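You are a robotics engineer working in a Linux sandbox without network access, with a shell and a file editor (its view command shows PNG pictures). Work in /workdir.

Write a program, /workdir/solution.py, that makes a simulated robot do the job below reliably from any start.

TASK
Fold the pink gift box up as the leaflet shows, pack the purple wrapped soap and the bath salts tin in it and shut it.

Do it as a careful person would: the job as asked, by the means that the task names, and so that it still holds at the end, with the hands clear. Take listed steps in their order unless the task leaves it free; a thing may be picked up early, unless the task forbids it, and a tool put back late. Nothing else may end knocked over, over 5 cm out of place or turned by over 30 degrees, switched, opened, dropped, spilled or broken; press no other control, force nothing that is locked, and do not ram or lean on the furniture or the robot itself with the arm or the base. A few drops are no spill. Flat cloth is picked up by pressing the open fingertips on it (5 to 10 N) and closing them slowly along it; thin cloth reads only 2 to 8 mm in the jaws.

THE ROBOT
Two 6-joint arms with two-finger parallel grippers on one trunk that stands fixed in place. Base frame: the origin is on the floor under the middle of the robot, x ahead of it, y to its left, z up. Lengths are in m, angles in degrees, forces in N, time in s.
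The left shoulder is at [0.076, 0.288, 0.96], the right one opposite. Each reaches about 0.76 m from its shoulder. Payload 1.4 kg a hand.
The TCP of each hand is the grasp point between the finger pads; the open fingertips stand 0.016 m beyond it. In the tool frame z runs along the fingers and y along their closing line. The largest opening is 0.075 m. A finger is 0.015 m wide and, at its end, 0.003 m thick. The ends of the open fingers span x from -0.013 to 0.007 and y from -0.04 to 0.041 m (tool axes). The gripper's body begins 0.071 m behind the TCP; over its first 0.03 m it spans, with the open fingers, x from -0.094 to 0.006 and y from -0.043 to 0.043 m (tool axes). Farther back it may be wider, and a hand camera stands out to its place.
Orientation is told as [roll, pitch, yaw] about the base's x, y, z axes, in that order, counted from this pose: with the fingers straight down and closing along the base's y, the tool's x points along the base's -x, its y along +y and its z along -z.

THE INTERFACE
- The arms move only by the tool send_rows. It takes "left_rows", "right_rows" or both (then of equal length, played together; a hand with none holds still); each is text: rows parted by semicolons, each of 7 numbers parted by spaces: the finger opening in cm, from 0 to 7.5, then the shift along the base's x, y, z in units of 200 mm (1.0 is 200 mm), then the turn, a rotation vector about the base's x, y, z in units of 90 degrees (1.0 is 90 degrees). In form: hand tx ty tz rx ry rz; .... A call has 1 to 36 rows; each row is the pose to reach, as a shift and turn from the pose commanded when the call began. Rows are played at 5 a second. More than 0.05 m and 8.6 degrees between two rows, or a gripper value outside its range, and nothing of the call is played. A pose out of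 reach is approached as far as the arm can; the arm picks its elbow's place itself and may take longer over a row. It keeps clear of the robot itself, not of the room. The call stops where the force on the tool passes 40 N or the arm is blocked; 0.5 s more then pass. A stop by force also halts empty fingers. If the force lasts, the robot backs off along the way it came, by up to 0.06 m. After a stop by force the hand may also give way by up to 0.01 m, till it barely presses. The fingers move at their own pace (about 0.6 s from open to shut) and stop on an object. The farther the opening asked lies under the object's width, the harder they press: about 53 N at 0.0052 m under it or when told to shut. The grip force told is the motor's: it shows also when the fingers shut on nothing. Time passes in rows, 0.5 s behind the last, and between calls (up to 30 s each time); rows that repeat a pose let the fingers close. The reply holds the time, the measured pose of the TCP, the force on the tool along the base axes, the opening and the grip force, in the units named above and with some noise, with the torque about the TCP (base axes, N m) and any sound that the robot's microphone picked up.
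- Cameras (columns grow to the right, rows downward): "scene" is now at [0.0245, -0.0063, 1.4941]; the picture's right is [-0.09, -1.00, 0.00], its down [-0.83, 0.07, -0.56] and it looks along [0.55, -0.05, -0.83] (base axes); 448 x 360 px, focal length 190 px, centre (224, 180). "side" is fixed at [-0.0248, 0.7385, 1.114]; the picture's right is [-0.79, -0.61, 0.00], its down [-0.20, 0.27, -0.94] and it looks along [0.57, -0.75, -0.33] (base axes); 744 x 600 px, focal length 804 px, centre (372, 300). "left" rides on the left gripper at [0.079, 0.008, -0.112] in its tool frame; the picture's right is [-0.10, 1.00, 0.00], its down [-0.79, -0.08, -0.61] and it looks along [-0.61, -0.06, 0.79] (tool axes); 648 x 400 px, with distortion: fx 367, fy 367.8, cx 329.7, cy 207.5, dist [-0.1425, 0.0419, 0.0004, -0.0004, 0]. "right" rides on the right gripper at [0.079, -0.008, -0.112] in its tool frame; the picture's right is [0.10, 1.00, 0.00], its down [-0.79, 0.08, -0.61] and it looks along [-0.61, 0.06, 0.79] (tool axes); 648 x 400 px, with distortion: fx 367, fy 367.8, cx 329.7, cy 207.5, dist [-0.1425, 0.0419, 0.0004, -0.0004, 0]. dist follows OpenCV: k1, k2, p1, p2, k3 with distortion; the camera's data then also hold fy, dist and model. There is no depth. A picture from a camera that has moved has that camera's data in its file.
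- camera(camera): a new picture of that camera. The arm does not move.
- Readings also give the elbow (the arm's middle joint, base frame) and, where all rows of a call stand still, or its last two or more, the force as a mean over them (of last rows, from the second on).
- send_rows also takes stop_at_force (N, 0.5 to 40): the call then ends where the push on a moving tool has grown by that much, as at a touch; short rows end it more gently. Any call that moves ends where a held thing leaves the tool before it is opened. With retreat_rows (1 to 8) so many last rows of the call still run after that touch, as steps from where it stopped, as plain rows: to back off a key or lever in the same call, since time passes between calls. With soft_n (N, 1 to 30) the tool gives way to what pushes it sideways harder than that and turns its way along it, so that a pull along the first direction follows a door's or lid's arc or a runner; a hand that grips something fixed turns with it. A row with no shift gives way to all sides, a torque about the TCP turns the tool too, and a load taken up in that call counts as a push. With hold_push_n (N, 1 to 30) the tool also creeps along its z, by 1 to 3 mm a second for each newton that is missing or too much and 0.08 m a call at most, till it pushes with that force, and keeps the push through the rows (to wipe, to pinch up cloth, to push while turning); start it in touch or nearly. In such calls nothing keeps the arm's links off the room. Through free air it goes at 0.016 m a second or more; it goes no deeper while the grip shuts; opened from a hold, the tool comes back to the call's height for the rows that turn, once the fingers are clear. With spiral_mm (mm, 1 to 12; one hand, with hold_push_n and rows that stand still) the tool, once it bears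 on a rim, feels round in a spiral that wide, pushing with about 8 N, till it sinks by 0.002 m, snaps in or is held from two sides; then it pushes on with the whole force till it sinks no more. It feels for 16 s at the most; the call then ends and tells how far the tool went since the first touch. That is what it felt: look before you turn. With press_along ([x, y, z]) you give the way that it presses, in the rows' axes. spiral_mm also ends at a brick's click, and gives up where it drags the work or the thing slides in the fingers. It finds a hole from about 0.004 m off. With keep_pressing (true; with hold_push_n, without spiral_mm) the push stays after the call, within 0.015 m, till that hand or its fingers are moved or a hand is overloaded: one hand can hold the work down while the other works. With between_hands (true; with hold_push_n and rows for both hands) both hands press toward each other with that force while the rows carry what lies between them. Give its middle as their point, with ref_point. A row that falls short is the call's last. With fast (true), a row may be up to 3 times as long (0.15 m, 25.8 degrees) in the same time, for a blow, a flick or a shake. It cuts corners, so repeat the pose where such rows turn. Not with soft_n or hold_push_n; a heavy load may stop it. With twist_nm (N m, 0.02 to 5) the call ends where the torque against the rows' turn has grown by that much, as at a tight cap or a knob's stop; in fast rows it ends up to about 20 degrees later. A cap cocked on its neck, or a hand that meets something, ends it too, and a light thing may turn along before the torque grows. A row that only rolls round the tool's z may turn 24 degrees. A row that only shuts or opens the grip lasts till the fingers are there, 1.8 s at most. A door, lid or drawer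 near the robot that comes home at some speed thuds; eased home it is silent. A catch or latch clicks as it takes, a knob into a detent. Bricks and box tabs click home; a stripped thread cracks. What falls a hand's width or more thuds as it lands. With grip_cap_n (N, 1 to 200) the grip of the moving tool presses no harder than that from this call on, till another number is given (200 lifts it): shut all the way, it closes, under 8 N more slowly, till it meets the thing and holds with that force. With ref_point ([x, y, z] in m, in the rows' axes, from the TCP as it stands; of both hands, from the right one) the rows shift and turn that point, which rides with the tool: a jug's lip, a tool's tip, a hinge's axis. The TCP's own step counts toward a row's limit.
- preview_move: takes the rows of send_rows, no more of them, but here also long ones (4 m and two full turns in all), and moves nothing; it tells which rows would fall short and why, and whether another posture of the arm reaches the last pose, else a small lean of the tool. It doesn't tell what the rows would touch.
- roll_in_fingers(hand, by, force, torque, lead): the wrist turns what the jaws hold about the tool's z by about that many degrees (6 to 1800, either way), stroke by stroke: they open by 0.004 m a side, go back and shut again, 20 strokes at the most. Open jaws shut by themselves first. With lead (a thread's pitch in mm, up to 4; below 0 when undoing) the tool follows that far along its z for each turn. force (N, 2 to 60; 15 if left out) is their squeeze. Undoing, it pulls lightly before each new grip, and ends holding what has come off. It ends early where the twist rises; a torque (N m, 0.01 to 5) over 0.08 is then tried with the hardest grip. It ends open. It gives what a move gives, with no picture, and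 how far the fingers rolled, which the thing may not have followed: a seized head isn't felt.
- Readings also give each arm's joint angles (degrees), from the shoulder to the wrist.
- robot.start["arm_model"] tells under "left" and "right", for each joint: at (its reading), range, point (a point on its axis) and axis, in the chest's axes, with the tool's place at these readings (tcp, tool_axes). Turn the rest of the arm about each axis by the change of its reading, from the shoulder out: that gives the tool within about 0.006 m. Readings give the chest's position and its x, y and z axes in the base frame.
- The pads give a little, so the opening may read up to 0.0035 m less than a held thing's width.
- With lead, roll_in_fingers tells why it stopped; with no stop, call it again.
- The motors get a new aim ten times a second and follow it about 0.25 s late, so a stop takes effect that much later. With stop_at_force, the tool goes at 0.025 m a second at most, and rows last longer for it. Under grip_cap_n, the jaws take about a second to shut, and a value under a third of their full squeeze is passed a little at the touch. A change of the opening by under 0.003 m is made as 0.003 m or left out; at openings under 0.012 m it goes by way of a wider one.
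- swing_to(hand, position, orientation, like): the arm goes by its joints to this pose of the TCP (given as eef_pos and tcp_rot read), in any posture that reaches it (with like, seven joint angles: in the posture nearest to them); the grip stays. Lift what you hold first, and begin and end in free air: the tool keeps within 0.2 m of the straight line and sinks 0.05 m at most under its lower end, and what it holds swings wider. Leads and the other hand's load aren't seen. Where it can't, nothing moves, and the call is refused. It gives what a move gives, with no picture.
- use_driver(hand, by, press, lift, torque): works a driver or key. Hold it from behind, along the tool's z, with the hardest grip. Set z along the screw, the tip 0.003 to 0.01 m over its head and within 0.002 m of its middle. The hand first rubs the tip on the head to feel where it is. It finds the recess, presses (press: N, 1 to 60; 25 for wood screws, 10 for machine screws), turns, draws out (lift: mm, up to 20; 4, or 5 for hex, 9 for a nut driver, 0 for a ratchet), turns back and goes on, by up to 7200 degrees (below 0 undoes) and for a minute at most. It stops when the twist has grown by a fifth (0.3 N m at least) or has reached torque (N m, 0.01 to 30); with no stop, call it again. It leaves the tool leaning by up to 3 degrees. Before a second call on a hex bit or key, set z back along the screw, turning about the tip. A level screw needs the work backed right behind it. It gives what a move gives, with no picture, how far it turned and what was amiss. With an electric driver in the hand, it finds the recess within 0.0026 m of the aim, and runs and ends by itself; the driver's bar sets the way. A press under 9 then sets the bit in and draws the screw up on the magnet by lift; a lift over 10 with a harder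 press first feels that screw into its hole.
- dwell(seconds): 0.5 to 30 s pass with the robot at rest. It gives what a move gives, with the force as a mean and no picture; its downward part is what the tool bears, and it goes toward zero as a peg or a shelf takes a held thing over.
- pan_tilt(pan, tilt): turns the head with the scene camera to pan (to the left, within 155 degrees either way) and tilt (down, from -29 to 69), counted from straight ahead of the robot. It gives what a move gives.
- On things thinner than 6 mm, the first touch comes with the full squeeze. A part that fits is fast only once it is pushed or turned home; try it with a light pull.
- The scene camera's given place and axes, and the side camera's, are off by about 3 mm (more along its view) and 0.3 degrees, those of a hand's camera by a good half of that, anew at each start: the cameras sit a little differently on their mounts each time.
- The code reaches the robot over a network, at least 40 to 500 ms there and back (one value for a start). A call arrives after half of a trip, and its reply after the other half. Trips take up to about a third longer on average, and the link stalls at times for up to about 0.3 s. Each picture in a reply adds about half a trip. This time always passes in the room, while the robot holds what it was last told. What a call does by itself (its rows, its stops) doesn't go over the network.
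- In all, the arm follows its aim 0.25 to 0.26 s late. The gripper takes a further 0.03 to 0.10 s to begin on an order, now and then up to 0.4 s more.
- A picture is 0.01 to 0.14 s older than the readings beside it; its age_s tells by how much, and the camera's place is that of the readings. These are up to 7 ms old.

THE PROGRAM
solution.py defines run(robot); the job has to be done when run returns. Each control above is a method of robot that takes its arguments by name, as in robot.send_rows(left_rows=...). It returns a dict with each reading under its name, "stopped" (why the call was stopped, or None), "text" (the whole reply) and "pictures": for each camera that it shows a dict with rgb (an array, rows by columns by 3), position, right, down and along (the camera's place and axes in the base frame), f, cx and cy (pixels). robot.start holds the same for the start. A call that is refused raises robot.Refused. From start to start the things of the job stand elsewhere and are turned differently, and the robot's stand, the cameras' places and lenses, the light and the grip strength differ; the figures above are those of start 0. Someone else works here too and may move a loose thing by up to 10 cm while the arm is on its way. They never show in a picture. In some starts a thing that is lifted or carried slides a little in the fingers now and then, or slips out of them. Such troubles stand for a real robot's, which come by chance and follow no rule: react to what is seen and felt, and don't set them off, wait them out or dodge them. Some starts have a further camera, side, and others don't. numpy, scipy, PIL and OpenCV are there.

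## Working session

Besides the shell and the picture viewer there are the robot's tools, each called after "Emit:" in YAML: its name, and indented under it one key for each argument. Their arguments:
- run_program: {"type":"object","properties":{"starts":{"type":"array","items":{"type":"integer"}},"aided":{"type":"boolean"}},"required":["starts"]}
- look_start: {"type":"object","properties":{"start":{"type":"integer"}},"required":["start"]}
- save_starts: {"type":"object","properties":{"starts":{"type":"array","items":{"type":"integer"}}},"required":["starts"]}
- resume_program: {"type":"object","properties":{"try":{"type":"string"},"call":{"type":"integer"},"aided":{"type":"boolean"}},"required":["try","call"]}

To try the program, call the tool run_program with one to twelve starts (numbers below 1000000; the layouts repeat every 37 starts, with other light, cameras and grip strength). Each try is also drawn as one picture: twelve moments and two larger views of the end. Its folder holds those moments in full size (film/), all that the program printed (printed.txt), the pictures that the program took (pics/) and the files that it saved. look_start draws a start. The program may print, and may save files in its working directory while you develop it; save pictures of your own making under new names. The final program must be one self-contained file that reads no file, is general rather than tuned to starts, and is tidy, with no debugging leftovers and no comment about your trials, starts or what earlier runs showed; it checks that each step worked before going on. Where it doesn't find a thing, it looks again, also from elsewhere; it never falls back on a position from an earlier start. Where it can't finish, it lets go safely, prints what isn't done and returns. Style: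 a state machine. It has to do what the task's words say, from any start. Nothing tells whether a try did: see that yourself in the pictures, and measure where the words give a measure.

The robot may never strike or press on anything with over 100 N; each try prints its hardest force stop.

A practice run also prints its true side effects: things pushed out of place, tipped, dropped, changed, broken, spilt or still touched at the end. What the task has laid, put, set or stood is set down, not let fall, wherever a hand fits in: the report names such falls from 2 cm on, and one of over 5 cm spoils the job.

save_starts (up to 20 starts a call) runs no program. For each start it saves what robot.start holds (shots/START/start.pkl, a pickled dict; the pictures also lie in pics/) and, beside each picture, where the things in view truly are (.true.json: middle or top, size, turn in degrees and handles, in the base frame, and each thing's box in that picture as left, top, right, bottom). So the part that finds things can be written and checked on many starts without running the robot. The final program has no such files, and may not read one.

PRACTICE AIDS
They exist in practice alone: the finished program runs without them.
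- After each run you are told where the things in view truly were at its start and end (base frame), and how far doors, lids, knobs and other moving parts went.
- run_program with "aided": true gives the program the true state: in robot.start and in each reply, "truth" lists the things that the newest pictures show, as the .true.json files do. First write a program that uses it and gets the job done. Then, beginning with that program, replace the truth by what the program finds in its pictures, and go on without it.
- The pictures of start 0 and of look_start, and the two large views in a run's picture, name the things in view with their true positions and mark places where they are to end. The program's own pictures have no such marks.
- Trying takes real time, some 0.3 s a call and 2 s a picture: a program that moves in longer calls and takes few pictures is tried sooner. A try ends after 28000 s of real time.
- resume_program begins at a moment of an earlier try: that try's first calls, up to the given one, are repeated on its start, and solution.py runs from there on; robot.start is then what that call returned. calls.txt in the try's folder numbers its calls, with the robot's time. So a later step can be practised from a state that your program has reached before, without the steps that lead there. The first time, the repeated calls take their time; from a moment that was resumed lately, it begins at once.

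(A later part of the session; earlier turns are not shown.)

```bash
cd /workdir; cat dev/rob.py dev/prim.py
```

```text
import time, pickle
LAG = np.radians([0.25, 0.8, 0.5, 0.5, 0.45, 0.38])
KP = np.array([80, 80, 80, 10, 10, 10.0])
TIP = np.array([0, 0, 0.016])
LOG = []
OUT = open('out.txt', 'w')
def P(*a): print(*a, file=OUT, flush=True)
def fm(v): return ','.join(str(int(round(x))) for x in v)
def tool(B, tip, yaw, lean=(0, 0), at=TIP):
    """tip in mm (box frame), yaw in deg (direction of the hand's body in box frame), lean: wrist displaced toward (x,y) by that many degrees."""
    R = B[:3, :3] @ turn(np.radians([-lean[1], lean[0], 0])) @ turn(EZ * np.radians(yaw)) @ DOWN
    return frame(R, apply(B, np.array(tip) / 1000) - R @ at)
class Rob:
    def __init__(s, robot, dq=None):
        s.r = robot; s.last = robot.start; s.n = 0; s.log = LOG; s.unsure = set(); s.truth = {}
        s.model = ARM_MODEL
        s.chain = {h: Chain(s.model[h], np.array([0, 0, 0.96])) for h in HANDS}
        s.real = {h: s.chain[h].adjusted(dq[h]) if dq else s.chain[h] for h in HANDS}
        s.cmd = {h: s.read(h) for h in HANDS}
        s.aim = {h: s.true(h) for h in HANDS}
        s.lag = {h: np.zeros(6) for h in HANDS}
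        s.push = {h: np.zeros(3) for h in HANDS}; s.at = {h: TIP for h in HANDS}
        s.grip = {h: min(0.075, s.last[h + '_grip_width']) for h in HANDS}
        s.note(robot.start); s.B = np.eye(4); s.k = 0
    def note(s, r):
        for t in r.get('truth', []): s.truth[t['name'].replace('pink gift box ', '')] = t
    def read(s, h): return frame(from_rpy(s.last[h + '_tcp_rot']), s.last[h + '_eef_pos'])
    def q(s, h): return s.chain[h].ik(s.read(h), np.radians(s.last[h + '_joint angles'])[s.chain[h].used])[0]
    def true(s, h): return s.real[h].fk(s.q(h))
    def call(s, name, **k):
        t = time.time(); r = getattr(s.r, name)(**k); s.n += 1
        if 'left_eef_pos' in r: s.last = r
        s.note(r)
        s.log.append((name, k, {a: b for a, b in r.items() if a != 'pictures'}, {h: s.cmd[h].copy() for h in HANDS}))
        extra = [l for l in r['text'].split('\n') if l.split(':')[0].split('_')[0] not in ('time', 'left', 'right', 'chest position', 'chest axes', 'head pan, tilt', 'taken') and 'joints allow' not in l and 'stops so far' not in l and not l.startswith('stopped')]
        if name != 'camera' and (extra or r.get('stopped')): P(f'#{s.n} {name} stopped={str(r.get("stopped"))[:70]}', extra or '')
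        return r
    def shoot(s, cam, name=None):
        r = s.call('camera', camera=cam); d = r['pictures'][cam]
        s.log[-1][2]['pic'] = d; s.log[-1][2]['state'] = {a: b for a, b in s.last.items() if a != 'pictures'}
        if name is not None:
            s.k += 1; im = d['rgb'][..., ::-1].copy(); cv2.putText(im, f'{s.k} {name}', (5, 20), 0, 0.7, (0, 0, 255), 2); cv2.imwrite(f'my_{s.k:03d}_{cam}.jpg', im)
        return Picture(d)
    def angles(s):
        return ' '.join(f"{''.join(w[0] for w in k.split()) if k != 'lid' else k}={t['now']:.0f}" for k, t in sorted(s.truth.items()) if 'now' in t and abs(t['now']) > 2.5)
    def box(s):
        t = s.truth['pink gift box']; c = np.array(t['centre']); a = np.radians(t['yaw'])
        return flat(c[0], c[1], a)
    def sync(s, h, T):
        q, _ = s.real[h].ik(T, s.q(h)); C = s.chain[h].fk(q)
        s.call('swing_to', hand=h, position=C[:3, 3].tolist(), orientation=to_rpy(C[:3, :3]).tolist())
        s.cmd[h] = C; s.aim[h] = T; s.lag[h] = np.zeros(6); s.show([h])
    def show(s, hands):
        t = s.truth.get('pink gift box'); line = f'#{s.n}'
        for h in hands:
            T = s.true(h); tip = apply(inv(s.B), apply(T, TIP)) * 1000; e = tip - apply(inv(s.B), apply(s.aim[h], TIP)) * 1000
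            line += f' |{h[0]} {fm(tip)} e {fm(e)} F {fm(s.B[:3, :3].T @ s.last[h + "_force"])} w{s.last[h + "_grip_width"]*1000:.0f}'
        P(line, '|', s.angles(), '|', fm(apply(inv(s.B), t['centre']) * 1000), int(t['yaw']), t['tilt'] or '')
    def move(s, goals, step=0.03, astep=6.0, hold=0, quiet=False, **k):
        """goals: hand -> list of T or dict(T=, grip=, push=)"""
        paths = {h: [] for h in goals}
        cur = {h: dict(T=s.aim[h], grip=s.grip[h], push=s.push[h]) for h in goals}
        for i in range(max(len(g) for g in goals.values())):
            tg = {h: g[min(i, len(g) - 1)] for h, g in goals.items()}
            tg = {h: {**cur[h], **(t if isinstance(t, dict) else dict(T=t))} for h, t in tg.items()}
            g = {h: gap(tg[h]['T'] @ frame(p=TIP), cur[h]['T'] @ frame(p=TIP)) for h in goals}
            n = int(np.ceil(max(max(np.linalg.norm(v[:3]) / step, np.degrees(np.linalg.norm(v[3:])) / astep, np.linalg.norm(tg[h]['push'] - cur[h]['push']) / 3, 1e-6) for h, v in g.items())))
            for h in goals:
                A = cur[h]['T'] @ frame(p=TIP)
                paths[h] += [(frame(turn(g[h][3:] * j / n) @ A[:3, :3], A[:3, 3] + g[h][:3] * j / n) @ frame(p=-TIP), tg[h]['grip'], cur[h]['push'] + (np.array(tg[h]['push']) - cur[h]['push']) * j / n) for j in range(1, n + 1)]
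                cur[h] = tg[h]; cur[h]['push'] = np.array(cur[h]['push'], float)
        cmds = {}
        for h in goals:
            paths[h] += [paths[h][-1]] * hold
            ch = s.real[h]; q = ch.solve([s.aim[h]])[0][0]; cmds[h] = []; bad = False
            for T, g, F in paths[h]:
                (q1,), (e,) = ch.solve([T]); e += np.abs(np.clip(q1, ch.lo, ch.hi) - q1).max()
                if e > 1e-3 and not bad: bad = True; P('UNREACHABLE', h, round(e, 3), np.degrees(q1).round())
                q1 = np.clip(q1, ch.lo, ch.hi)
                s.lag[h] = np.clip(s.lag[h] + 3 * (q1 - q), -LAG, LAG); q = q1
                Tq, J = ch.jac(q)
                qc = q + s.lag[h] + J.T @ np.r_[F, np.cross(Tq[:3, :3] @ s.at[h], F)] / KP
                cmds[h].append((s.chain[h].fk(np.clip(qc, ch.lo + 0.03, ch.hi - 0.03)), g))
            s.aim[h], s.grip[h], s.push[h] = paths[h][-1]
        for a in range(0, len(next(iter(paths.values()))), 36):
            args = {}
            for h in goals:
                A = s.cmd[h]
                args[h + '_rows'] = '; '.join(' '.join(f'{x:.5f}' for x in [g * 100, *(gap(T, A) / np.repeat([0.2, np.pi / 2], 3))]) for T, g in cmds[h][a:a + 36])
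                s.cmd[h] = cmds[h][a:a + 36][-1][0]
            r = s.call('send_rows', **args, **k)
            if r['stopped'] or 'out of reach' in r['text']:
                for h in goals: s.cmd[h] = s.read(h); s.aim[h] = s.true(h); s.push[h] = np.zeros(3); s.unsure.add(h)
                break
        if not quiet: s.show(list(goals))
        return r
    def save(s): pickle.dump(s.log, open('log.pkl', 'wb'))
def _cal(dq, mp, mr, bp, br):
    B = flat(0.4622, 0.098, np.radians(-13.6))
    W = B @ inv(frame(turn(np.radians(br)), np.array(bp) / 1000)) @ inv(B)
    return np.r_[np.radians(dq), np.array(mp) / 1000, np.radians(mr), W[:3, 3], rotvec(W[:3, :3])]
DQ0 = {'left': _cal([0.2, -0.3, 1.7, 1.6, 1.4, 2.5], [0.8, -0.8, -1.2], [-0.1, 0, 0], [-15.8, -2.7, -2.1], [-0.3, 0.5, 0.38]),
       'right': _cal([-0.1, 0.2, 0.6, 0.3, -0.2, 0.3], [-0.2, -0.5, 1.5], [0, -0.1, 0], [-5.8, -0.6, -1.9], [0.46, 0.99, 0.01])}
def hand(H, phi, tau, flip, p, at=TIP):
    """Hand in the plane that stands at phi on the crease H, tilted along the crease by tau; its point `at` at p (mm, crease frame)."""
    F = bend(phi)[:3, :3]; t = np.radians(tau)
    z = -(np.cos(t) * F[:, 0] + np.sin(t) * F[:, 1]); y = flip * F[:, 2]
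    R = H[:3, :3] @ np.array([np.cross(y, z), y, z]).T
    return frame(R, apply(H, np.array(p, float) / 1000) - R @ at)
def outer(flip, w): return TIP + [0, -flip * w / 2, 0]
def polar(r, a, y=0, off=0):
    a = np.radians(a); return (r * np.cos(a) - off * np.sin(a), y, r * np.sin(a) + off * np.cos(a))
class Job(Rob):
    def go(s, h, *g, **k): return s.move({h: list(g)}, **{'quiet': True, **k})
    def look(s, label=None, cam='side'):
        s.shoot(cam, label); s.A = {k: t['now'] for k, t in s.truth.items() if 'now' in t}
        t = s.truth['pink gift box']
        return f"{s.angles()} | box {fm(apply(inv(s.B), t['centre']) * 1000)} {t['yaw']:.0f} {t['tilt'] or ''}"
    def rebox(s):
        s.look(); s.shoot('scene'); s.A = {k: t['now'] for k, t in s.truth.items() if 'now' in t}
        t = s.truth['pink gift box']; c = np.array(t['centre']); a = np.radians(t['yaw']); B = flat(c[0], c[1], a)
        tilt = t['tilt'] if t['tilt'] > 3 else 0; B0 = rolled(np.eye(4), tilt, 0)
        m, r = [B0[:3, 3]], [c]
        for k, t in s.truth.items():
            if k in ('left side', 'right side', 'front wall', 'back wall', 'lid') and 'pivot' in t:
                m.append(hinge(B0, k, s.A)[:3, 3]); r.append(t['pivot'])
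        m, r = np.array(m)[:, :2] @ [1, 1j], np.array(r)[:, :2] @ [1, 1j]
        y = np.angle(np.sum((r - r.mean()) * np.conj(m - m.mean()))) if len(m) > 3 else a
        c = r.mean() - m.mean() * np.exp(1j * y)
        s.tilt = tilt; s.F = flat(c.real, c.imag, y); s.B = s.F @ B0
        if tilt: s.A.update({'back wall': tilt, 'lid': 0})
        P('box', np.round([c.real, c.imag, np.degrees(y)], 4), s.angles()); return s.B
    def H(s, name, **a): return hinge(s.B, name, {**s.A, **a})
    def at_now(s, h, H, at): return apply(inv(H), apply(s.true(h), at)) * 1000
    def settle(s, h, tol=0.0006, n=4):
        T = s.aim[h]; qg, _ = s.real[h].ik(T, s.q(h))
        for i in range(n):
            if np.linalg.norm(apply(s.true(h), TIP) - apply(T, TIP)) < tol: break
            q = s.q(h); e = qg - q; qc = s.chain[h].ik(s.cmd[h], q)[0]
            same = e * (qc - q) > 0; size = np.where(same, np.clip(np.abs(qc - q), 0.6 * LAG, 1.5 * LAG), 0.8 * LAG)
            s.lag[h] = np.where(np.abs(e) > np.radians(0.04), np.sign(e) * size, 0.5 * (qc - q))
            s.go(h, T, hold=0)
    def hold(s, h, p, yaw, lean, f=22, high=90):
        s.at[h] = TIP
        s.go(h, dict(T=tool(s.B, (*p, high), yaw, lean), grip=0.0), tool(s.B, (*p, 12), yaw, lean))
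        s.go(h, tool(s.B, (*p, 1.5), yaw, lean), dict(push=-f * EZ), step=0.005)
    def unhold(s, h, up=0.1):
        s.go(h, dict(push=np.zeros(3)), frame(p=EZ * up) @ s.aim[h])
    def lift(s, h, H, r, y, flip, w=0.04, phi=85, tau=0, top=45, f=6, fp=0.6, down=4):
        F = lambda x, z: H[:3, :3] @ [x, 0, z]
        at = s.at[h] = outer(flip, w); now = lambda: s.at_now(h, H, at)
        t = lambda x, z, p=phi: hand(H, p, tau, flip, (x, y, z), at)
        s.go(h, dict(T=t(r + 6, 70), grip=w), t(r + 6, 12)); s.go(h, t(r + 5, -1), dict(push=F(0, -down)), step=0.004); P('down', now().round(1))
        s.go(h, t(r - 1, -1), dict(push=F(-f - 1, -down)), step=0.003); P('catch', now().round(1))
        s.go(h, *[dict(T=t(r * np.cos(a), -1 + r * np.sin(a)), push=F(-f * np.cos(a) - fp * np.sin(a) * min(1, a / 0.3), -f * np.sin(a) + fp * np.cos(a) * min(1, a / 0.3))) for a in np.radians(np.arange(0, top + 1, 5))], step=0.006, hold=1)
        P('lift', top, now().round(1), s.look())
        a = np.radians(top)
        s.go(h, dict(T=t((r + 12) * np.cos(a), (r + 12) * np.sin(a)), push=F(0, 0)), t(r + 12, 30), step=0.008); P('free', s.look())
    def scoop(s, h, H, a0, a1, r, y, flip, w=0.04, phi=60, tau=0, f=1.0, d=18):
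        """Outer pad under the raised edge, then up along the arc."""
        F = lambda x, z: H[:3, :3] @ [x, 0, z]
        at = s.at[h] = outer(flip, w); c, n = np.cos(np.radians(phi)), np.sin(np.radians(phi))
        t = lambda x, z: hand(H, phi, tau, flip, (x, y, z), at)
        def pt(a):
            x, _, z = polar(r, a, 0, -1.5); k = min(d, (z - 1) / n); return x - k * c, z - k * n
        x, z = pt(a0)
        s.go(h, dict(T=t(x + 25, z + 25), grip=w), t(x + 12, z), step=0.01)
        s.go(h, t(x, z), *[dict(T=t(*pt(a)), push=F(-n, c) * f) for a in np.linspace(a0, a1, 8)[1:]], step=0.005, hold=1)
        P('scoop', s.at_now(h, H, at).round(1), np.round(pt(a1), 1), s.look())
        s.go(h, dict(T=t(*pt((a0 + a1) / 2)), push=F(0, 0)), t(x + 15, z + 15), t(x + 15, 70), step=0.01); P('free', s.look())
    def pinch(s, h, H, a0, phi, tau, flip, y, L=51, rg=27, w=0.05, up=50):
        """Self-aligning grasp of a flap that rests at a0; ends with the flap at phi."""
        s.at[h] = TIP
        def pose(a, w): return hand(H, phi, tau, flip, polar(rg, a, y, 1.5), TIP + [0, flip * w / 2, 0])
        need = lambda a: ((L - rg) * np.sin(np.radians(phi - a)) + 3) / 1000
        w = max(w, need(a0) + 0.02); T = pose(a0, need(a0))
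        s.go(h, dict(T=T @ frame(p=(0, 0, -up / 1000)), grip=w)); s.go(h, T, step=0.012)
        s.go(h, dict(grip=need(a0) + 0.002), hold=1)
        s.go(h, *[dict(T=pose(a, need(a)), grip=need(a) if a < phi else 0.0) for a in np.linspace(a0, phi, 4)[1:]], step=0.004, hold=3)
        s.G = inv(H @ bend(phi)) @ pose(phi, 0.003)
        if s.last['stopped']: s.go(h, dict(T=pose(phi, 0.003), grip=0.0), step=0.004, hold=3)
    def swing(s, h, H, *angles, push=-1.5 * EZ, **k):
        a0 = np.degrees(np.arctan2(*(inv(H) @ s.aim[h] @ inv(s.G))[[2, 0], 0])); a0 += 360 * (a0 < -90); path = []
        for a1 in angles:
            path += list(np.linspace(a0, a1, int(abs(a1 - a0) / 4) + 2)[1:]); a0 = a1
        s.go(h, *[dict(T=H @ bend(a) @ s.G, push=push) for a in path], **k)
    def drop(s, h, w=0.025, up=0.05):
        s.go(h, dict(grip=w, push=np.zeros(3)), hold=2); s.go(h, s.aim[h] @ frame(p=(0, 0, -up)), step=0.015)
    def wrench(s, h): return f"F {fm(s.last[h + '_force'])} M {s.last[h + '_wrist_torque']} w {s.last[h + '_grip_width'] * 1000:.1f}"
    def carry(s, h, B, lift=0.002):
        T = s.aim[h]; U = frame(p=EZ * lift)
        s.go(h, dict(T=U @ T, push=np.zeros(3)), U @ B @ inv(s.B) @ T, B @ inv(s.B) @ T, step=0.012, astep=3); s.B = B
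    def choose(s, H, angles, y, hands=HANDS, taus=range(-50, 51, 10), rg=27, flips=(1, -1)):
        best = []
        for h in hands:
            for flip in flips:
                for tau in taus:
                    T = [hand(H, a, tau, flip, polar(rg, a, y)) for a in angles]; T += [t @ frame(p=(0, 0, -0.04)) for t in T[:1]]
                    m = s.real[h].margin(T).min(); best.append((min(m, 20) - abs(tau) / 6 + 0.01 * m, m, h, tau, flip))
        _, m, h, tau, flip = max(best); P('== chose', h, tau, flip, round(m)); return h, tau, flip
    def to(s, h, T):
        """Joint-space transit at a safe height."""
        A = s.aim[h]; top = max(0.86, A[2, 3], T[2, 3]); up = lambda M: frame(M[:3, :3], (*M[:2, 3], top))
        q0, q1 = s.real[h].solve([up(A), up(T)])[0]
        s.go(h, up(A), *[s.real[h].fk(q0 + (q1 - q0) * t) for t in np.linspace(0, 1, 8)[1:]], T)
    def drag(s, h, goal, yaw, lean=(0, 0), p=(0, 0), f=8):
        s.at[h] = TIP; B = s.B; T = tool(B, (*p, 1), yaw, lean); T1 = tool(goal, (*p, 1), yaw, lean); d = T1[:3, 3] - T[:3, 3]
        s.go(h, dict(T=tool(B, (*p, 50), yaw, lean), grip=0.075), tool(B, (*p, 10), yaw, lean)); s.go(h, T, dict(push=-f * EZ), step=0.004)
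        s.go(h, dict(push=-f * EZ + 0.45 * f * unit(d)), T1, step=0.01, astep=2); s.show([h])
        s.go(h, dict(push=-0.4 * f * EZ), dict(push=0 * EZ), tool(goal, (*p, 60), yaw, lean), step=0.015)
        P('dragged', s.look(), 'goal', fm(apply(inv(B), goal[:3, 3]) * 1000)); s.rebox()
```

```bash
cd /workdir; cat dev/ops.py
```

```text
SIDES = ('left side', 'right side')
def back_off(T, d): return T @ frame(p=(0, 0, -d / 1000))
def product(**k):
    return [dict(zip(k, v)) for v in itertools.product(*k.values())]
import itertools
def pluck_pose(H, L, d, y, flip, tau, a, w=None, z=0):
    e = (L - 1.5j) * np.exp(1j * np.radians(a)) + d - 1.5j; w = abs(e) if w is None else w
    return hand(H, 90 + np.degrees(np.angle(e)), tau, flip, (-d, y, 1.5 + z), TIP + [0, flip * w / 2000, 0]), w
class Ops(Planner):
    def setup(s, edge, leaflet, tray):
        s.edge = edge; s.table = slab(np.eye(4), (edge, -1, 0.66), (1.2, 1, TABLE))
        s.things = [slab(np.eye(4), (leaflet, -0.15, TABLE), (leaflet + 0.2, 0.25, 0.98)), slab(flat(*tray, TABLE), (-0.095, -0.07, 0), (0.095, 0.07, 0.025))]
    def Hs(s, name, B=None, **a): return hinge(s.B if B is None else B, name, {**s.A, **a})
    def others(s, skip, B=None): return panel_slabs(s.B if B is None else B, s.A, skip)
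    def plucks(s, name, L, ys, B=None, tops=(55, 45, 35)):
        H = s.Hs(name, B); d = min(18, 69 - L); opts = product(h=HANDS, flip=(1, -1), tau=(-30, -15, 0, 15, 30), y=ys, top=tops)
        for o in opts:
            p = lambda a, z=0: pluck_pose(H, L, d, o['y'], o['flip'], o['tau'], a, z=z)[0]
            o.update(poses=[p(0, 40), p(0), p(o['top'] / 2), p(o['top'])], cost=abs(o['tau']) / 100 + (max(tops) - o['top']) / 30 + abs(o['y']) / 500, H=H, L=L, d=d)
        return s.rank(opts, 0.07, s.others(family(name) | {PANELS[name][0]}, B))
    def pluck(s, o, cap=11, down=18, under=8):
        h, flip, W = o['h'], o['flip'], o['L'] + o['d'] + 5
        pose = lambda a, w=None, z=0: pluck_pose(o['H'], o['L'], o['d'], o['y'], flip, o['tau'], a, w, z)
        tips = lambda: [s.at_now(h, o['H'], TIP + [0, m * flip * s.last[h + '_grip_width'] / 2, 0]).round(1) for m in (1, -1)]
        s.transit(h, pose(0, W, 40)[0], W / 1000); s.go(h, pose(0, W, 8)[0], hold=1); s.settle(h, n=2)
        s.at[h] = TIP + [0, flip * 0.012, 0]
        s.go(h, pose(0, W)[0], dict(push=-down * EZ), step=0.004); P('down', *tips())
        T, w = pose(0)
        s.go(h, dict(T=T, grip=(w - under) / 1000), hold=5, grip_cap_n=cap); P('squeeze', *tips(), s.last[h + '_grip_force'])
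        s.at[h] = TIP + [0, flip * w / 2000, 0]
        s.go(h, *[dict(T=pose(a)[0], grip=(pose(a)[1] - under) / 1000) for a in np.arange(5, o['top'] + 1, 5)], step=0.02, astep=8, hold=2)
        P('lift', *tips(), s.last[h + '_grip_force'], s.look('lift'))
        T, w = pose(o['top'] * 0.6, W)
        s.go(h, dict(T=T, grip=W / 1000), dict(push=0 * EZ), hold=1, grip_cap_n=200); s.go(h, frame(p=EZ * 0.05) @ s.aim[h]); P('free', s.look())
    def swings(s, name, L, ys, top, B=None, taus=range(-45, 46, 15), grip=20):
        H = s.Hs(name, B); a0 = s.A.get(name, 0); opts = product(h=HANDS, flip=(1, -1), tau=taus, y=ys, more=(10, 30) if a0 > 50 else (30, 40), last=(110, 122, 134))
        for o in opts:
            phi = min(max(a0 + o['more'], 50), o['last']); p = lambda a, at=None: hand(H, a, o['tau'], o['flip'], polar(L - grip, a if at is None else at, o['y']))
            o.update(poses=[back_off(p(phi, a0), 45), p(phi, a0), *map(p, np.linspace(phi, o['last'], 3))], cost=abs(o['tau']) / 150 + abs(o['y']) / 500 + (phi - a0) / 150 + (134 - o['last']) / 60, H=H, L=L, phi=phi, a0=a0, rg=L - grip)
        return s.rank(opts, 0.025, s.others(family(name) | {PANELS[name][0]}, B))
    def take(s, o):
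        assert o['room'] > -0.3
        h, H, a0, phi, flip, L = (o[k] for k in ('h', 'H', 'a0', 'phi', 'flip', 'L')); rg = o['rg']; s.at[h] = TIP
        pose = lambda a, w: hand(H, phi, o['tau'], flip, polar(rg, a, o['y'], 1.5), TIP + [0, flip * w / 2, 0])
        need = lambda a: ((L - rg) * np.sin(np.radians(phi - a)) + 3) / 1000
        T = pose(a0, need(a0)); s.transit(h, back_off(T, 50), need(a0) + 0.028); s.go(h, T, step=0.012)
        s.go(h, dict(grip=need(a0) + 0.002), hold=1)
        s.go(h, *[dict(T=pose(a, need(a)), grip=need(a) if a < phi else 0.0) for a in np.linspace(a0, phi, 4)[1:]], step=0.004, hold=3)
        s.G = inv(H @ bend(phi)) @ pose(phi, 0.003)
        if s.last['stopped']: s.go(h, dict(T=pose(phi, 0.003), grip=0.0), step=0.004, hold=3)
    def holds(s, names=SIDES, B=None, upright=False, tilt=None):
        opts = product(name=names, h=HANDS, flip=(1, -1), tau=(-40, -20, 0, 20, 40), y=(-30, -10, 10, 30))
        for o in opts:
            a = s.A[o['name']]; phi = 89 if upright else a; T, U = (hand(s.Hs(o['name'], B), phi, o['tau'], o['flip'], polar(30, at, o['y'])) for at in (a, phi))
            K = s.Hs(tilt[0], B) if tilt else np.eye(4)
            o.update(poses=[back_off(T, 45), T, K @ bend(-tilt[1] if tilt else 0) @ inv(K) @ U, U], cost=abs(o['tau']) / 200)
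        return s.rank(opts, 0.03, s.others(SIDES, B))
    def grab(s, o, w=0.03):
        h = o['h']; s.at[h] = TIP; s.transit(h, o['poses'][0], w); s.go(h, o['poses'][1], step=0.012, hold=1); s.settle(h, 0.001, 1); s.go(h, dict(grip=0.0), hold=3)
    def rolls(s, name, r, y, top, B=None):
        """Grasps from along the crease."""
        H = s.Hs(name, B); a0 = s.A.get(name, 0); up = np.sign(H[2, 1]); opts = product(h=HANDS, flip=(1, -1), tau=(60, 75, 90, 100), top=(top,))
        for o in opts:
            p = lambda a: hand(H, a, up * o['tau'], o['flip'], polar(r, a, up * y))
            o.update(poses=[back_off(p(a0), 40), *map(p, np.linspace(a0, o['top'], 6))], cost=abs(o['tau'] - 85) / 100 + (top - o['top']) / 100, H=H, G=inv(H @ bend(a0)) @ p(a0))
        return s.rank(opts, 0.02, s.others(family(name) | {PANELS[name][0]}, B))
    def fronts(s, B=None):
        H = s.Hs('front wall', B); opts = product(h=HANDS, flip=(1, -1), tau=(-30, -15, 0, 15, 30), y=(-30, 0, 30))
        for o in opts:
            o.update(H=H); o.update(poses=[front_pose(o, *k[:4]) for k in FRONT[::3] + FRONT[-1:]], cost=abs(o['tau']) / 100 + abs(o['y']) / 300)
        return s.rank(opts, 0.04, s.others(family('front wall') | {'base', 'left front ear', 'right front ear'}, B))
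    def fits(s, B):
        P = np.vstack([place(B @ folded(k, s.A), np.c_[np.vstack([v[3], (v[3] + np.roll(v[3], 1, 0)) / 2]), np.zeros(2 * len(v[3]))] / 1000) for k, v in PANELS.items()])
        return min(slab_gap(b, P).min() for b in s.things + [TRUNK]) > 0.012 and P[:4, 0].min() > s.edge - 0.01
    def carriers(s, goal):
        opts = product(name=[n for n in SIDES if s.A.get(n, 0) > 60], h=HANDS, flip=(1, -1), tau=range(-40, 41, 20), y=(0,))
        for o in opts:
            a = s.A[o['name']]; T, U = (hand(s.Hs(o['name'], B), a, o['tau'], o['flip'], polar(30, a, o['y'])) for B in (s.B, goal))
            o.update(poses=[back_off(T, 45), T, U, back_off(U, 45)], cost=abs(o['tau']) / 150 + abs(o['y']) / 300)
        return s.rank(opts, 0.03)
    def arrange(s, rate, good=0.8):
        """Moves the box to a place where rate(pose) is good."""
        best = (rate(s.B) + 0.15, None, None); yaw = np.arctan2(s.B[1, 0], s.B[0, 0])
        goals = [flat(x, y, yaw + np.radians(a)) for x in np.arange(0.32, 0.51, 0.045) for y in np.arange(-0.05, 0.26, 0.05) for a in range(-60, 61, 15)]
        far = lambda B: np.linalg.norm(gap(B, s.B) * [1, 1, 1, 0.2, 0.2, 0.2])
        for B in sorted(goals, key=far):
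            if best[0] >= good: break
            if not s.fits(B): continue
            score = rate(B)
            if score > best[0]:
                o = s.carriers(B)[0]
                if o['room'] > 0.3: best = (score, B, o)
        score, B, o = best
        if B is not None:
            P('== arrange', round(score, 2), B[:2, 3].round(3), np.degrees(np.arctan2(B[1, 0], B[0, 0])).round(), brief(o))
            s.park(OTHER[o['h']]); s.grab(o); s.carry(o['h'], B); s.drop(o['h']); s.rebox()
    def strokes(s, name, L, ys, top, B=None, leans=(42, 35, 28)):
        H = s.Hs(name, B); a0 = s.A.get(name, 0); d = min(52, 67.5 - L * np.cos(np.radians(a0))); opts = product(h=HANDS, flip=(1, -1), tau=(-30, -15, 0, 15, 30), y=ys, lean=leans)
        for o in opts:
            o.update(H=H, L=L, d=d, a0=a0, top=top); o['path'] = path = stroke_path(L, d, a0, top, o['lean']); o['top'] = path[-1][0]
            o.update(poses=[pinned(o, *path[0][1:], 30 + L * np.sin(np.radians(a0)))] + [pinned(o, *path[i][1:]) for i in (0, len(path) // 2, -1)], cost=abs(o['tau']) / 100 + (top - o['top']) / 25 + (o['lean'] != 35) / 20 + abs(o['y']) / 500)
        return s.rank(opts, 0.07, s.others(family(name) | {PANELS[name][0]}, B))
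    def stroke(s, o, cap=12, down=18, wait=0, trace=False):
        assert o['room'] > 0
        h, flip, path = o['h'], o['flip'], o['path']; W = min(74.5, path[0][2] + 7); lean = path[0][1]; clear = 30 + o['L'] * np.sin(np.radians(o['a0']))
        tips = lambda: [s.at_now(h, o['H'], TIP + [0, m * flip * s.last[h + '_grip_width'] / 2, 0]).round(1) for m in (1, -1)]
        s.transit(h, pinned(o, lean, W, clear), W / 1000); s.go(h, pinned(o, lean, W, 8), hold=1, step=0.015); s.settle(h, n=2)
        s.at[h] = TIP + [0, flip * 0.012, 0]
        s.go(h, pinned(o, lean, W), dict(push=-down * EZ), step=0.004); P('down', *tips())
        under = 8 if o['top'] < 96 else 0
        s.go(h, dict(T=pinned(o, lean, path[0][2]), grip=(path[0][2] - under) / 1000), hold=4, grip_cap_n=cap if o['top'] < 96 else 200); P('squeeze', *tips(), s.last[h + '_grip_force'])
        for part in np.array_split(np.array(path[1:]), 4 if trace else 1):
            s.at[h] = TIP + [0, flip * part[:, 2].mean() / 2000, 0]
            s.go(h, *[dict(T=pinned(o, l, w), grip=(w - under * (a < 100)) / 1000) for a, l, w in part], step=0.02, astep=8, hold=2)
            P('lift', part[-1].round(1), *tips(), s.last[h + '_grip_width'], s.last[h + '_grip_force'], s.look('lift'))
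        if wait: s.call('dwell', seconds=wait)
        l = path[-1][1]; w = path[-1][2]
        s.go(h, *[dict(T=pinned(o, l + (min(l, 12) - l) * t, w + (74 - w) * t), grip=(w + (74 - w) * t) / 1000) for t in np.linspace(0, 1, 9)[1:]], dict(push=0 * EZ), hold=1, grip_cap_n=200)
        s.go(h, frame(p=EZ * 0.06) @ s.aim[h]); P('free', s.look())
def front_pose(o, x, z, phi, w):
    """The inner fingertip at (x, z) of the front crease."""
    return hand(o['H'], phi, o['tau'], o['flip'], (x, o['y'], z), TIP + [0, o['flip'] * (w / 2000 + 0.0015), 0])
def _front():
    way = lambda a: np.exp(1j * np.radians(a)); keys = [(135, 40, 55, 0, 0), (115, 14, 55, 0, 0), (88, 8, 55, 0, 0)]
    for a in (15, 30, 45, 60, 75, 90):
        p = (90 - 3j) * way(a); keys.append((p.real, p.imag, 55 + 35 * max(0, a - 30) / 60, 0, 2.2j * way(a)))
    for g, w in ((15, 20), (30, 40), (45, 55), (60, 55), (75, 55), (90, 55), (105, 50), (120, 43), (135, 35), (150, 25), (165, 16), (180, 7)):
        p = 51.1j + 6.7 * way(90 + g / 2) + (36 - 3j) * way(90 + g); F = 5j * way(90 + g)
        keys.append((p.real, p.imag, 90, w, F if g < 100 else 1j * F.imag))
    return keys
FRONT = _front()
def pinned(o, lean, w, z=0):
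    """The hand with one fingertip on the parent panel, o['d'] behind the crease."""
    return hand(o['H'], 90 + lean, o['tau'], o['flip'], (-o['d'], o['y'], 1.5 + z), TIP + [0, o['flip'] * w / 2000, 0])
def stroke_path(L, d, a0, top, most):
    """Flap angle, hand lean and opening along a stroke. The flap's edge sticks to the pad until it stands upright."""
    corner = lambda a: (L - 1.5j) * np.exp(1j * np.radians(a)) + d - 1.5j
    first = -np.degrees(np.arcsin(3 / 72)); bite = (corner(a0) * np.exp(-1j * np.radians(first))).imag; path = []
    sticking = lambda a: np.degrees(np.angle(corner(a)) - np.arcsin(min(1, bite / abs(corner(a)))))
    slides = sticking(90) < 25
    if not slides: top = min(top, 95, 24 if a0 < 3 else 95); top = max(a for a in np.arange(a0, top + 1) if sticking(a) <= most)
    for a in np.linspace(a0, top, int((top - a0) / 5) + 2):
        lean = max(sticking(min(a, 90)), min(most, a - 80)) if slides else sticking(a)
        w = (corner(a) * np.exp(-1j * np.radians(lean))).real
        if a > 90 + lean: w = (d * np.sin(np.radians(a)) + 1.5 + 1.5 * np.cos(np.radians(a))) / np.sin(np.radians(a - lean))
        if a > 100 and (corner(a) * np.exp(-1j * np.radians(lean))).real < 7: break
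        path.append((a, lean, w))
    return path
def with_holder(b, works, names, w, **k):
    def plan(B):
        ws = works(B)
        return b.pair(b.holds(names, B, **k), ws, w) if ws[0]['room'] > 0.3 else (-9, None, None)
    b.arrange(lambda B: plan(B)[0], 1.6); sc, a, o = plan(b.B); P('== pair', round(sc, 2), brief(a), brief(o))
    return a, o
def fold_flap(b, n, L, ys, top=137, wait=15):
    for i in range(8):
        o = b.strokes(n, L, ys, top)[0]; P('== stroke', brief(o)); b.park(OTHER[o['h']])
        b.stroke(o, wait=wait * (o['top'] > top - 6), trace=o['top'] > 140); b.rebox(); guess(b, n, (o['top'] - 12) * 0.58)
        if o['top'] > top - 6: break
def brief(o): return {k: (round(float(v), 2) if isinstance(v, float) else v) for k, v in o.items() if k not in ('poses', 'path', 'H', 'G', 'L', 'd', 'cost', 'K')} if o else None
DRY = __name__ == 'builtins'
def guess(b, name, a):
    if DRY: b.A[name] = a
def begin(robot, B=None, up=()):
    b = Ops(robot, DQ0)
    for h in up: b.call('send_rows', **{h + '_rows': '; '.join(f'7.4 0 0 {0.24 * i} 0 0 0' for i in range(1, 5))})
    pass; b.B = flat(0.4622, 0.098, np.radians(-13.6)); b.A = {}; b.setup(0.30, 0.68, (0.513, -0.254, np.radians(6)))
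    if DRY and not os.environ.get('FROM'): b.look = lambda *a: ''; b.rebox = lambda: None
    for k in ('left front ear', 'right front ear', 'inner wall', 'wall top', 'front wall'): b.truth.setdefault(k, dict(now=90))
    for h in HANDS: b.sync(h, HOME[h])
    b.rebox()
    if DRY: b.look = lambda *a: ''; b.rebox = lambda: None
    return b
import os

def run(robot):
    try: work(robot)
    finally: pickle.dump(LOG, open('log.pkl', 'wb'))
MOUNT = {h: frame(np.array([[-0.10 * m, 1, 0], [-0.79, -0.08 * m, -0.61], [-0.61, -0.06 * m, 0.79]]).T, (0.079, 0.008 * m, -0.112)) for h, m in zip(HANDS, (1, -1))}
def peek(b, point, azimuths, elevations, dists, hands=HANDS, label='peek'):
    """Hand camera aimed at a point (box frame, mm), standing toward the azimuth (box frame)."""
    opts = product(h=hands, az=azimuths, el=elevations, dist=dists, roll=range(0, 360, 30), up=(0, 15))
    for o in opts:
        a, e = np.radians([o['az'], o['el']]); z = -b.B[:3, :3] @ [np.cos(a) * np.cos(e), np.sin(a) * np.cos(e), np.sin(e)]; x = unit(np.cross(z, EZ))
        C = frame(np.array([x, np.cross(z, x), z]).T @ turn(EZ * np.radians(o['roll'])) @ turn(-EX * np.radians(o['up'])), apply(b.B, np.array(point) / 1000) - z * o['dist'])
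        M = MOUNT[o['h']].copy(); u, _, vt = np.linalg.svd(M[:3, :3]); M[:3, :3] = u @ vt
        o.update(poses=[C @ inv(M)], cost=o['dist'] * 3 + o['el'] / 200)
    for h in hands:
        mine = [o for o in opts if o['h'] == h]
        for o, q in zip(mine, b.quality(h, [o['poses'][0] for o in mine], 0.075, panel_slabs(b.B, b.A), True)): o['score'] = min(q, 1) - o['cost'] - 5 * (q < 0.5)
    o = max(opts, key=lambda o: o['score']); P('peek', brief(o)); b.park(OTHER[o['h']]); b.transit(o['h'], o['poses'][0], 0.075); b.shoot(o['h'], label)
WINGS = ('left lid wing', 'right lid wing')
def presses(b, spots, B=None):
    B = b.B if B is None else B; opts = product(h=HANDS, spot=spots, yaw=range(0, 360, 45), lean=((0, 0), (0, -20), (20, -10), (-20, -10)))
    for o in opts:
        T = tool(B, (*o['spot'], 1.5), o['yaw'], o['lean']); o.update(poses=[back_off(T, 75), back_off(T, 35), T], cost=np.hypot(*o['lean']) / 200)
    return b.rank(opts, 0.0, b.others({'base'}, B))
def press(b, o, f=15):
    h = o['h']; b.at[h] = TIP; b.transit(h, o['poses'][0], 0.0); b.go(h, back_off(o['poses'][-1], 8), step=0.02); b.go(h, o['poses'][-1], dict(push=-f * EZ), step=0.004)
def unpress(b, o): b.go(o['h'], dict(push=0 * EZ), o['poses'][0], step=0.02)
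def lifts(b, B=None):
    B = b.B if B is None else B; opts = product(name=WINGS, h=HANDS, flip=(1, -1), lean=(60, 45, 30), phi=(60, 75))
    for o in opts:
        H = b.Hs(o['name'], B); back = np.sign(H[:3, 1] @ B[:3, 1]); a0 = b.A[o['name']]; K = b.Hs('back wall', B)
        o.update(H=H, a0=a0, L=43.4, rg=24, y=-5 * back, tau=o['lean'] * back); p = lambda a: hand(H, o['phi'], o['tau'], o['flip'], polar(24, a, o['y']))
        o.update(poses=[back_off(p(a0), 45), p(a0), *[K @ bend(a) @ inv(K) @ p(o['phi']) for a in (0, 30, 60, 92)]], cost=(o['phi'] - a0) / 200 + abs(o['lean'] - 45) / 200)
    return b.rank(opts, 0.025, b.others(family('back wall'), B))
FINGER = np.array([(-71, -94, 8, 29), (-65, -90, 8, 27), (-52, -60, 8, 23), (-40, -38, 8, 19), (-30, -28, 7.5, 16), (-20, -20, 7, 13), (-10, -15, 6.5, 10), (0, -11, 6, 7), (8, -8, 5.5, 5), (16, -5, 5, 3)]).T / 1000
def hand_gap(Q, w):
    x, y, z = Q[..., 0], np.abs(Q[..., 1]), Q[..., 2]; m = np.maximum; x0, x1, t = (np.interp(z, FINGER[0], f) for f in FINGER[1:])
    fingers = m(m((x0 - x) * np.interp(z, (-0.05, -0.02), (0.5, 0.9)), x - x1), m(m(w / 2 - y, y - np.minimum(w / 2 + t, 0.05)), m(z - 0.016, -0.075 - z)))
    body = m(m(np.abs(x + 0.044) - 0.05, y - 0.044), np.abs(z + 0.083) - 0.012)
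    motor = m(np.hypot(x + 0.044, y) - 0.03, np.abs(z + 0.145) - 0.052)
    camera = m(m(np.abs(x - 0.082) - 0.02, y - 0.022), np.abs(z + 0.122) - 0.02)
    return np.minimum(np.minimum(fingers, body), np.minimum(motor, camera))
def rim(name, step=9):
    p = np.array(PANELS[name][3], float)
    pts = np.vstack([np.linspace(a, b, int(np.hypot(*(b - a)) / step) + 2)[1:] for a, b in zip(p, np.roll(p, -1, 0))]); return np.c_[pts, np.zeros(len(pts))] / 1000
RIM = {k: rim(k) for k in PANELS}
def box_room(T, w, B, A, touch=(), skip=()):
    names = [k for k in PANELS if k not in skip]; F = {k: B @ folded(k, A) for k in names}
    Pn = np.vstack([apply(F[k], RIM[k]) for k in names]); soft = np.concatenate([[k in touch] * len(RIM[k]) for k in names])
    Q = (Pn - T[:, None, :3, 3]) @ T[:, :3, :3]
    need = lambda z, soft: np.where(soft, np.interp(z, (-0.06, -0.015, 0.0), (0.005, -0.002, -0.008)), np.interp(z, (-0.06, 0), (0.007, 0.002)))
    room = ((hand_gap(Q, w) - 0.0015 - need(Q[..., 2], soft)) / 0.006).min(1)
    H = hand_points(w); W = place(T, H)
    for k in names:
        if 'wing' not in k: v = PANELS[k][3]; room = np.minimum(room, ((slab_gap(slab(F[k], np.r_[np.min(v, 0), -1.5] / 1000, np.r_[np.max(v, 0), 1.5] / 1000), W) - need(H[:, 2], k in touch)) / 0.006).min(1))
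    return room
POSTURES = [(lean, turn(np.radians(lean) * np.array([-np.sin(az), np.cos(az), 0])) @ turn(EZ * roll) @ DOWN) for lean in (0, 14, 28, 40, 52) for az in np.arange(16 if lean else 1) * np.pi / 8 for roll in np.arange(12) * np.pi / 6]
def spot(B, A, name, x, y, off=0): return apply(B @ folded(name, A), np.array([x, y, -4.5 - off]) / 1000)
def pushes(b, keys, B, touch, hands=HANDS, spins=None, keep=40, skip=()):
    """keys: (angles, tip). spins: per key rotation vector of the hand."""
    out = []; lean = np.array([p[0] for p in POSTURES]); R0 = np.array([p[1] for p in POSTURES])
    for h in hands:
        for spin in spins or [np.zeros((len(keys), 3))]:
            T = np.tile(np.eye(4), (len(keys), len(R0), 1, 1))
            for i, (A, p) in enumerate(keys): T[i, :, :3, :3] = turn(spin[i]) @ R0; T[i, :, :3, 3] = p - T[i, :, :3, :3] @ TIP
            room = np.min([b.real[h].margin(t) for t in T], 0) / 10; ok = np.flatnonzero(room > 0)
            for i, (A, p) in enumerate(keys):
                if len(ok): room[ok] = np.minimum(room[ok], b.quality(h, T[i, ok], 0.0)); ok = ok[room[ok] > 0]
                if len(ok): room[ok] = np.minimum(room[ok], box_room(T[i, ok], 0.0, B, {**b.A, **A}, touch, skip)); ok = ok[room[ok] > 0]
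            out += [dict(h=h, poses=list(T[:, j]), lean=lean[j], room=room[j], score=min(room[j], 1) + 0.05 * min(room[j], 3) - lean[j] / 300) for j in ok]
    return sorted(out, key=lambda o: -o['score']) or [dict(h='left', room=-1, score=-9)]
def servo(b, goals, tol=0.002, n=6, gain=0.1, most=8):
    """Corrects the pushes until the tips are at their aims."""
    for i in range(n):
        e = {h: apply(b.aim[h], TIP) - apply(b.true(h), TIP) for h in goals}
        if max(np.linalg.norm(v) for v in e.values()) < tol: break
        b.move({h: [dict(push=np.clip(b.push[h] + 1000 * gain * e[h], -most, most))] for h in goals}, quiet=True)
def flap_keys(b, B):
    a0 = b.A.get('lid flap', 30); As = [{'back wall': 66 * t, 'lid': 46 * t, 'lid flap': a0 + 6 * (t > 0)} for t in np.linspace(0, 1, 6)]
    p0 = apply(B, np.array([0, 255.6 + 42.4 * np.cos(np.radians(a0)) - 12, 5]) / 1000); d = B[:3, 1] * 0.03
    return [({}, p0 + d + EZ * 0.05), ({}, p0 + d), ({}, p0)] + [(A, spot(B, A, 'lid flap', 0, 255.6 + 20)) for A in As[1:]]
def wall_keys(b, B, x):
    a0, l0 = b.A['back wall'], b.A.get('lid', 0); As = [{'back wall': a, 'lid': l0 + 8 * (a - a0) / 50} for a in np.linspace(a0, 91, 5)]; p = spot(B, As[0], 'lid', x, 137, 10)
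    return [({}, p + B[:3, 0] * np.sign(x) * 0.06 + EZ * 0.02), ({}, p)] + [(A, spot(B, A, 'lid', x, 137)) for A in As]
def front_holds(b, B):
    opts = product(h=HANDS, flip=(1, -1), tau=(-40, -20, 0, 20, 40), y=(-40, 0, 40))
    for o in opts:
        T = hand(b.Hs('front wall', B), 90, o['tau'], o['flip'], (-3.3, o['y'], 25)); o.update(poses=[back_off(T, 50), T], cost=abs(o['tau']) / 200)
    return b.rank(opts, 0.03, b.others(family('front wall') | {'left front ear', 'right front ear'}, B))
def tips_back(b, B=None, y=46, r=28):
    B = b.B if B is None else B; opts = product(name=SIDES, h=HANDS, flip=(1, -1), first=(-20, -10, 0), last=(35, 45))
    for o in opts:
        H = b.Hs(o['name'], B); back = np.sign(H[:3, 1] @ B[:3, 1]); T = hand(H, 90, o['first'] * back, o['flip'], polar(r, 90, y * back)); p = apply(inv(B) @ T, (0, 0, 0.006))
        def at(a, T=T, p=p, o=o):
            R = turn(-B[:3, 0] * np.radians(min(1, a / 40) * (o['last'] - o['first']))) @ T[:3, :3]
            return frame(R, apply(rolled(B, a, 0), p) - R @ (0, 0, 0.006))
        o.update(path=at, poses=[back_off(T, 45), *map(at, (0, 20, 40, 65, 90))], cost=(o['first'] + 20) / 200)
        o['clear'] = min(box_room(at(a)[None], 0.004, rolled(B, a, 0), {**b.A, 'back wall': a, 'left back ear': 85, 'right back ear': 85}, skip=(o['name'], o['name'].split()[0] + ' back ear') + WINGS)[0] for a in (0, 40, 90))
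        o['cost'] += max(0, 1 - o['clear'])
    return b.rank(opts, 0.02)
def rolled(B, a, slide):
    K = B @ crease('back wall'); return frame(p=-B[:3, 1] * slide * np.sin(np.radians(a))) @ K @ bend(-a) @ inv(K) @ B
def roll_backs(b, B=None, top=90):
    B = b.B if B is None else B; opts = product(h=HANDS, flip=(1, -1), tau=(-45, -30, -15, 0, 15, 30, 45), slide=(0, 0.08, 0.16))
    for o in opts:
        G = inv(B) @ hand(b.Hs('front wall', B), 90, o['tau'], o['flip'], (-3.3, 0, 18)); T = B @ G
        o.update(G=G, poses=[back_off(T, 45), *[rolled(B, a, o['slide']) @ G for a in np.linspace(0, top, 5)]], cost=abs(o['tau']) / 150 + o['slide'])
    return b.rank(opts, 0.02)
def touches(b, keys, touch, hands=HANDS, spins=None, skip=()):
    """keys: (box pose, angles, tip). spins: per key rotation vector of the hand."""
    out = []; lean = np.array([p[0] for p in POSTURES]); R0 = np.array([p[1] for p in POSTURES])
    for h in hands:
        for spin in spins or [np.zeros((len(keys), 3))]:
            T = np.tile(np.eye(4), (len(keys), len(R0), 1, 1))
            for i, (B, A, p) in enumerate(keys): T[i, :, :3, :3] = turn(spin[i]) @ R0; T[i, :, :3, 3] = p - T[i, :, :3, :3] @ TIP
            room = np.min([b.real[h].margin(t) for t in T], 0) / 10; ok = np.flatnonzero(room > 0)
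            for i, (B, A, p) in enumerate(keys):
                if len(ok): room[ok] = np.minimum(room[ok], b.quality(h, T[i, ok], 0.0)); ok = ok[room[ok] > 0]
                if len(ok): room[ok] = np.minimum(room[ok], box_room(T[i, ok], 0.0, B, {**b.A, **A}, touch, skip)); ok = ok[room[ok] > 0]
            out += [dict(h=h, poses=list(T[:, j]), lean=lean[j], room=room[j], score=min(room[j], 1) + 0.05 * min(room[j], 3) - lean[j] / 300) for j in ok]
    return sorted(out, key=lambda o: -o['score']) or [dict(h='left', room=-1, score=-9)]
def roll_plan(b, B):
    aa = np.linspace(0, 90, 7); key = lambda a, off=0: (rolled(B, a, 0), {'back wall': a}, spot(rolled(B, a, 0), b.A, 'front wall', 0, -71.5 - 36, off))
    ws = touches(b, [key(0, 25)] + [key(a) for a in aa], ('front wall', 'wall top'), spins=[np.outer(np.r_[0, aa], -B[:3, 0]) * np.radians(0.4)])
    if ws[0]['room'] < 0.3: return -9, None, None
    p = apply(B, (0, 0.2, 0.0015)); hs = touches(b, [(B, {}, p + EZ * 0.07), (rolled(B, 90, 0), {'back wall': 90}, p)], ('lid',), hands=[OTHER[ws[0]['h']]])
    return b.pair(hs, ws, 0.0)
def set_down(b):
    opts = product(name=SIDES, h=HANDS, flip=(1, -1), lean=(-40, -30, -20, -10), y=(-10, 10))
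    for o in opts:
        G = lambda B: hand(b.Hs(o['name'], B), 90, o['lean'] * np.sign(b.Hs(o['name'], B)[:3, 1] @ B[:3, 1]), o['flip'], polar(32, 90, o['y']))
        Ts = [G(rolled(b.F, a, 0)) for a in np.linspace(b.tilt, 0, 5)]; o.update(poses=[back_off(Ts[0], 45), *Ts, back_off(Ts[-1], 45)], cost=abs(o['lean'] + 20) / 200)
        o['cost'] += max(0, 1 - min(box_room(T[None], 0.025, B, b.A, skip=(o['name'],))[0] for T, B in ((Ts[0], b.B), (Ts[-1], b.F))))
    o = b.rank(opts, 0.025)[0]; P('== set down', brief(o)); h = o['h']; assert o['room'] > 0
    b.park(OTHER[h]); b.grab(o, 0.025); b.go(h, *o['poses'][2:-1], astep=3, hold=1); b.drop(h, 0.025); b.B = b.F; b.rebox()
def packs(b, B, name, width, spot_, yaws, ends):
    t = b.truth[name]; c = np.array(t['centre']); opts = product(h=HANDS, yaw=yaws(np.radians(t['yaw'])), end=ends, lean=(0, -6, 6, -12, 12))
    for o in opts:
        R = turn(EZ * o['yaw']) @ DOWN; L = turn(R[:, 0] * np.radians(o['lean'])) @ R; T = frame(L, c + EZ * (-0.007 + width / 2 * abs(np.sin(np.radians(o['lean'])))) - L @ TIP)
        G = inv(T) @ frame(L @ R.T @ turn(EZ * o['yaw']), c); U = B @ frame(turn(EZ * o['end']), (*spot_, 0.0015 + t['size'][2] / 2 + 0.001)) @ inv(G); up = frame(p=EZ * 0.07)
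        o.update(poses=[frame(p=EZ * 0.04) @ back_off(T, 20), T, up @ back_off(T, 20), up @ U, U], cost=abs(o['lean']) / 30)
    b.things, keep = b.things[:1], b.things; o = b.rank(opts, width + 0.012)[0]; b.things = keep; return o
def pack(b, name, width, *a):
    o = packs(b, b.B, name, width, *a); P('== pack', name, brief(o)); h = o['h']; assert o['room'] > 0; ps = o['poses']
    b.park(OTHER[h]); b.at[h] = TIP; b.transit(h, ps[0], 0.07); b.go(h, ps[1], step=0.012, hold=1); b.settle(h); b.go(h, dict(grip=0.0), hold=6, grip_cap_n=15 if 'soap' in name else 40); P(b.wrench(h))
    b.go(h, ps[2], step=0.015); b.transit(h, ps[3]); P(b.wrench(h)); b.go(h, ps[4], step=0.01, hold=1); b.show([h]); b.go(h, dict(grip=width + 0.01), hold=3, grip_cap_n=200); b.go(h, ps[3]); P(b.look('packed'), b.truth[name])
def close_plan(b, B):
    w0, l0, f0 = (b.A[k] for k in ('back wall', 'lid', 'lid flap')); S = lambda w, l, f=f0: {'back wall': w, 'lid': l, 'lid flap': f}
    corner = lambda A, d: apply(B @ folded('lid', A), (0, 0.2556, -0.0015)) + B[:3, :3] @ [0, d, -0.015]
    on = lambda A, y: (B, A, spot(B, A, 'lid', 0, 122.7 + y)); A0, A1 = S(w0, l0), S((w0 + 72) / 2, (l0 + 18) / 2)
    lid = [(B, A0, corner(A0, 0.035)), (B, A0, corner(A0, 0.006)), (B, A1, corner(A1, 0.006)), on(S(72, 18), 110), on(S(86, 22), 70), on(S(91, 30), 34), on(S(91, 47), 34), on(S(91, 63), 34), on(S(91, 75, 106), 34)]
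    at = lambda A, off=0: (B, A, spot(B, A, 'lid flap', 0, 255.6 + (26 if A['lid'] > 70 else 33), off)); p = lambda y, z: apply(B, (0, y / 1000, z / 1000)); A2 = S(90, 63)
    flap = [(B, A0, p(-100, 60)), (B, A2, p(-77, 42)), (B, A2, p(-112, 55)), (B, A2, p(-105, 110)), at(A2, 8), at(A2), at(S(90, 63, 85)), at(S(90, 64, 114)), at(S(90, 71, 112)), at(S(90, 75, 107))]
    ws = touches(b, flap, ('lid flap', 'front wall', 'wall top'))
    if ws[0]['room'] < 0.2: return -9, None, None
    hs = touches(b, lid, ('lid', 'lid flap'), hands=[OTHER[ws[0]['h']]])
    return b.pair(hs, ws, 0.0)
def shut_plan(b, B):
    w0, l0, f0 = (b.A[k] for k in ('back wall', 'lid', 'lid flap')); S = lambda w, l, f=f0: {'back wall': w, 'lid': l, 'lid flap': f}
    corner = lambda A, d: apply(B @ folded('lid', A), (0, 0.2556, -0.0015)) + B[:3, :3] @ [0, d, -0.015]
    on = lambda A, y: (B, A, spot(B, A, 'lid', 0, 122.7 + y)); A0, A1 = S(w0, l0), S((w0 + 72) / 2, (l0 + 18) / 2)
    lid = [(B, A0, corner(A0, 0.035)), (B, A0, corner(A0, 0.006)), (B, A1, corner(A1, 0.006))] + [on(S(w, l), 110) for w, l in ((72, 18), (84, 28), (90, 40), (90, 52), (90, 63), (90, 72), (90, 80), (90, 90))]
    return touches(b, lid, ('lid', 'lid flap'))[0]
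def shut(b):
    a = shut_plan(b, b.B); P('==', brief(a)); g = a['h']; L = a['poses']
    b.at[g] = TIP; B = b.B; Y = B[:3, 1]
    def note(s): b.show([g]); P(s, b.look(s))
    b.transit(g, L[0], 0.0); b.go(g, L[1], step=0.01)
    for i, push in ((2, -0.5 * Y), (3, -Y), (4, -Y), (5, -Y - 0.5 * EZ), (6, -Y - EZ), (7, -Y - EZ), (8, -Y - 1.5 * EZ), (9, -Y - 2 * EZ), (10, -Y - 3 * EZ)):
        b.go(g, dict(T=L[i], push=push), step=0.008, hold=1); note(f'L{i}')
    b.go(g, dict(push=-15 * EZ), hold=2); note('press'); b.call('dwell', seconds=20)
    b.go(g, dict(push=0 * EZ), frame(p=EZ * 0.06) @ b.aim[g], step=0.01); note('free'); b.park(g); b.call('dwell', seconds=30); note('end')
ITEMS = [('purple wrapped soap', 0.052, (-0.028, 0.005), lambda a: (a, a + np.pi), (np.pi / 2, -np.pi / 2)), ('bath salts tin', 0.056, (0.036, 0.005), lambda a: np.arange(12) * np.pi / 6, (0, np.pi))]
```

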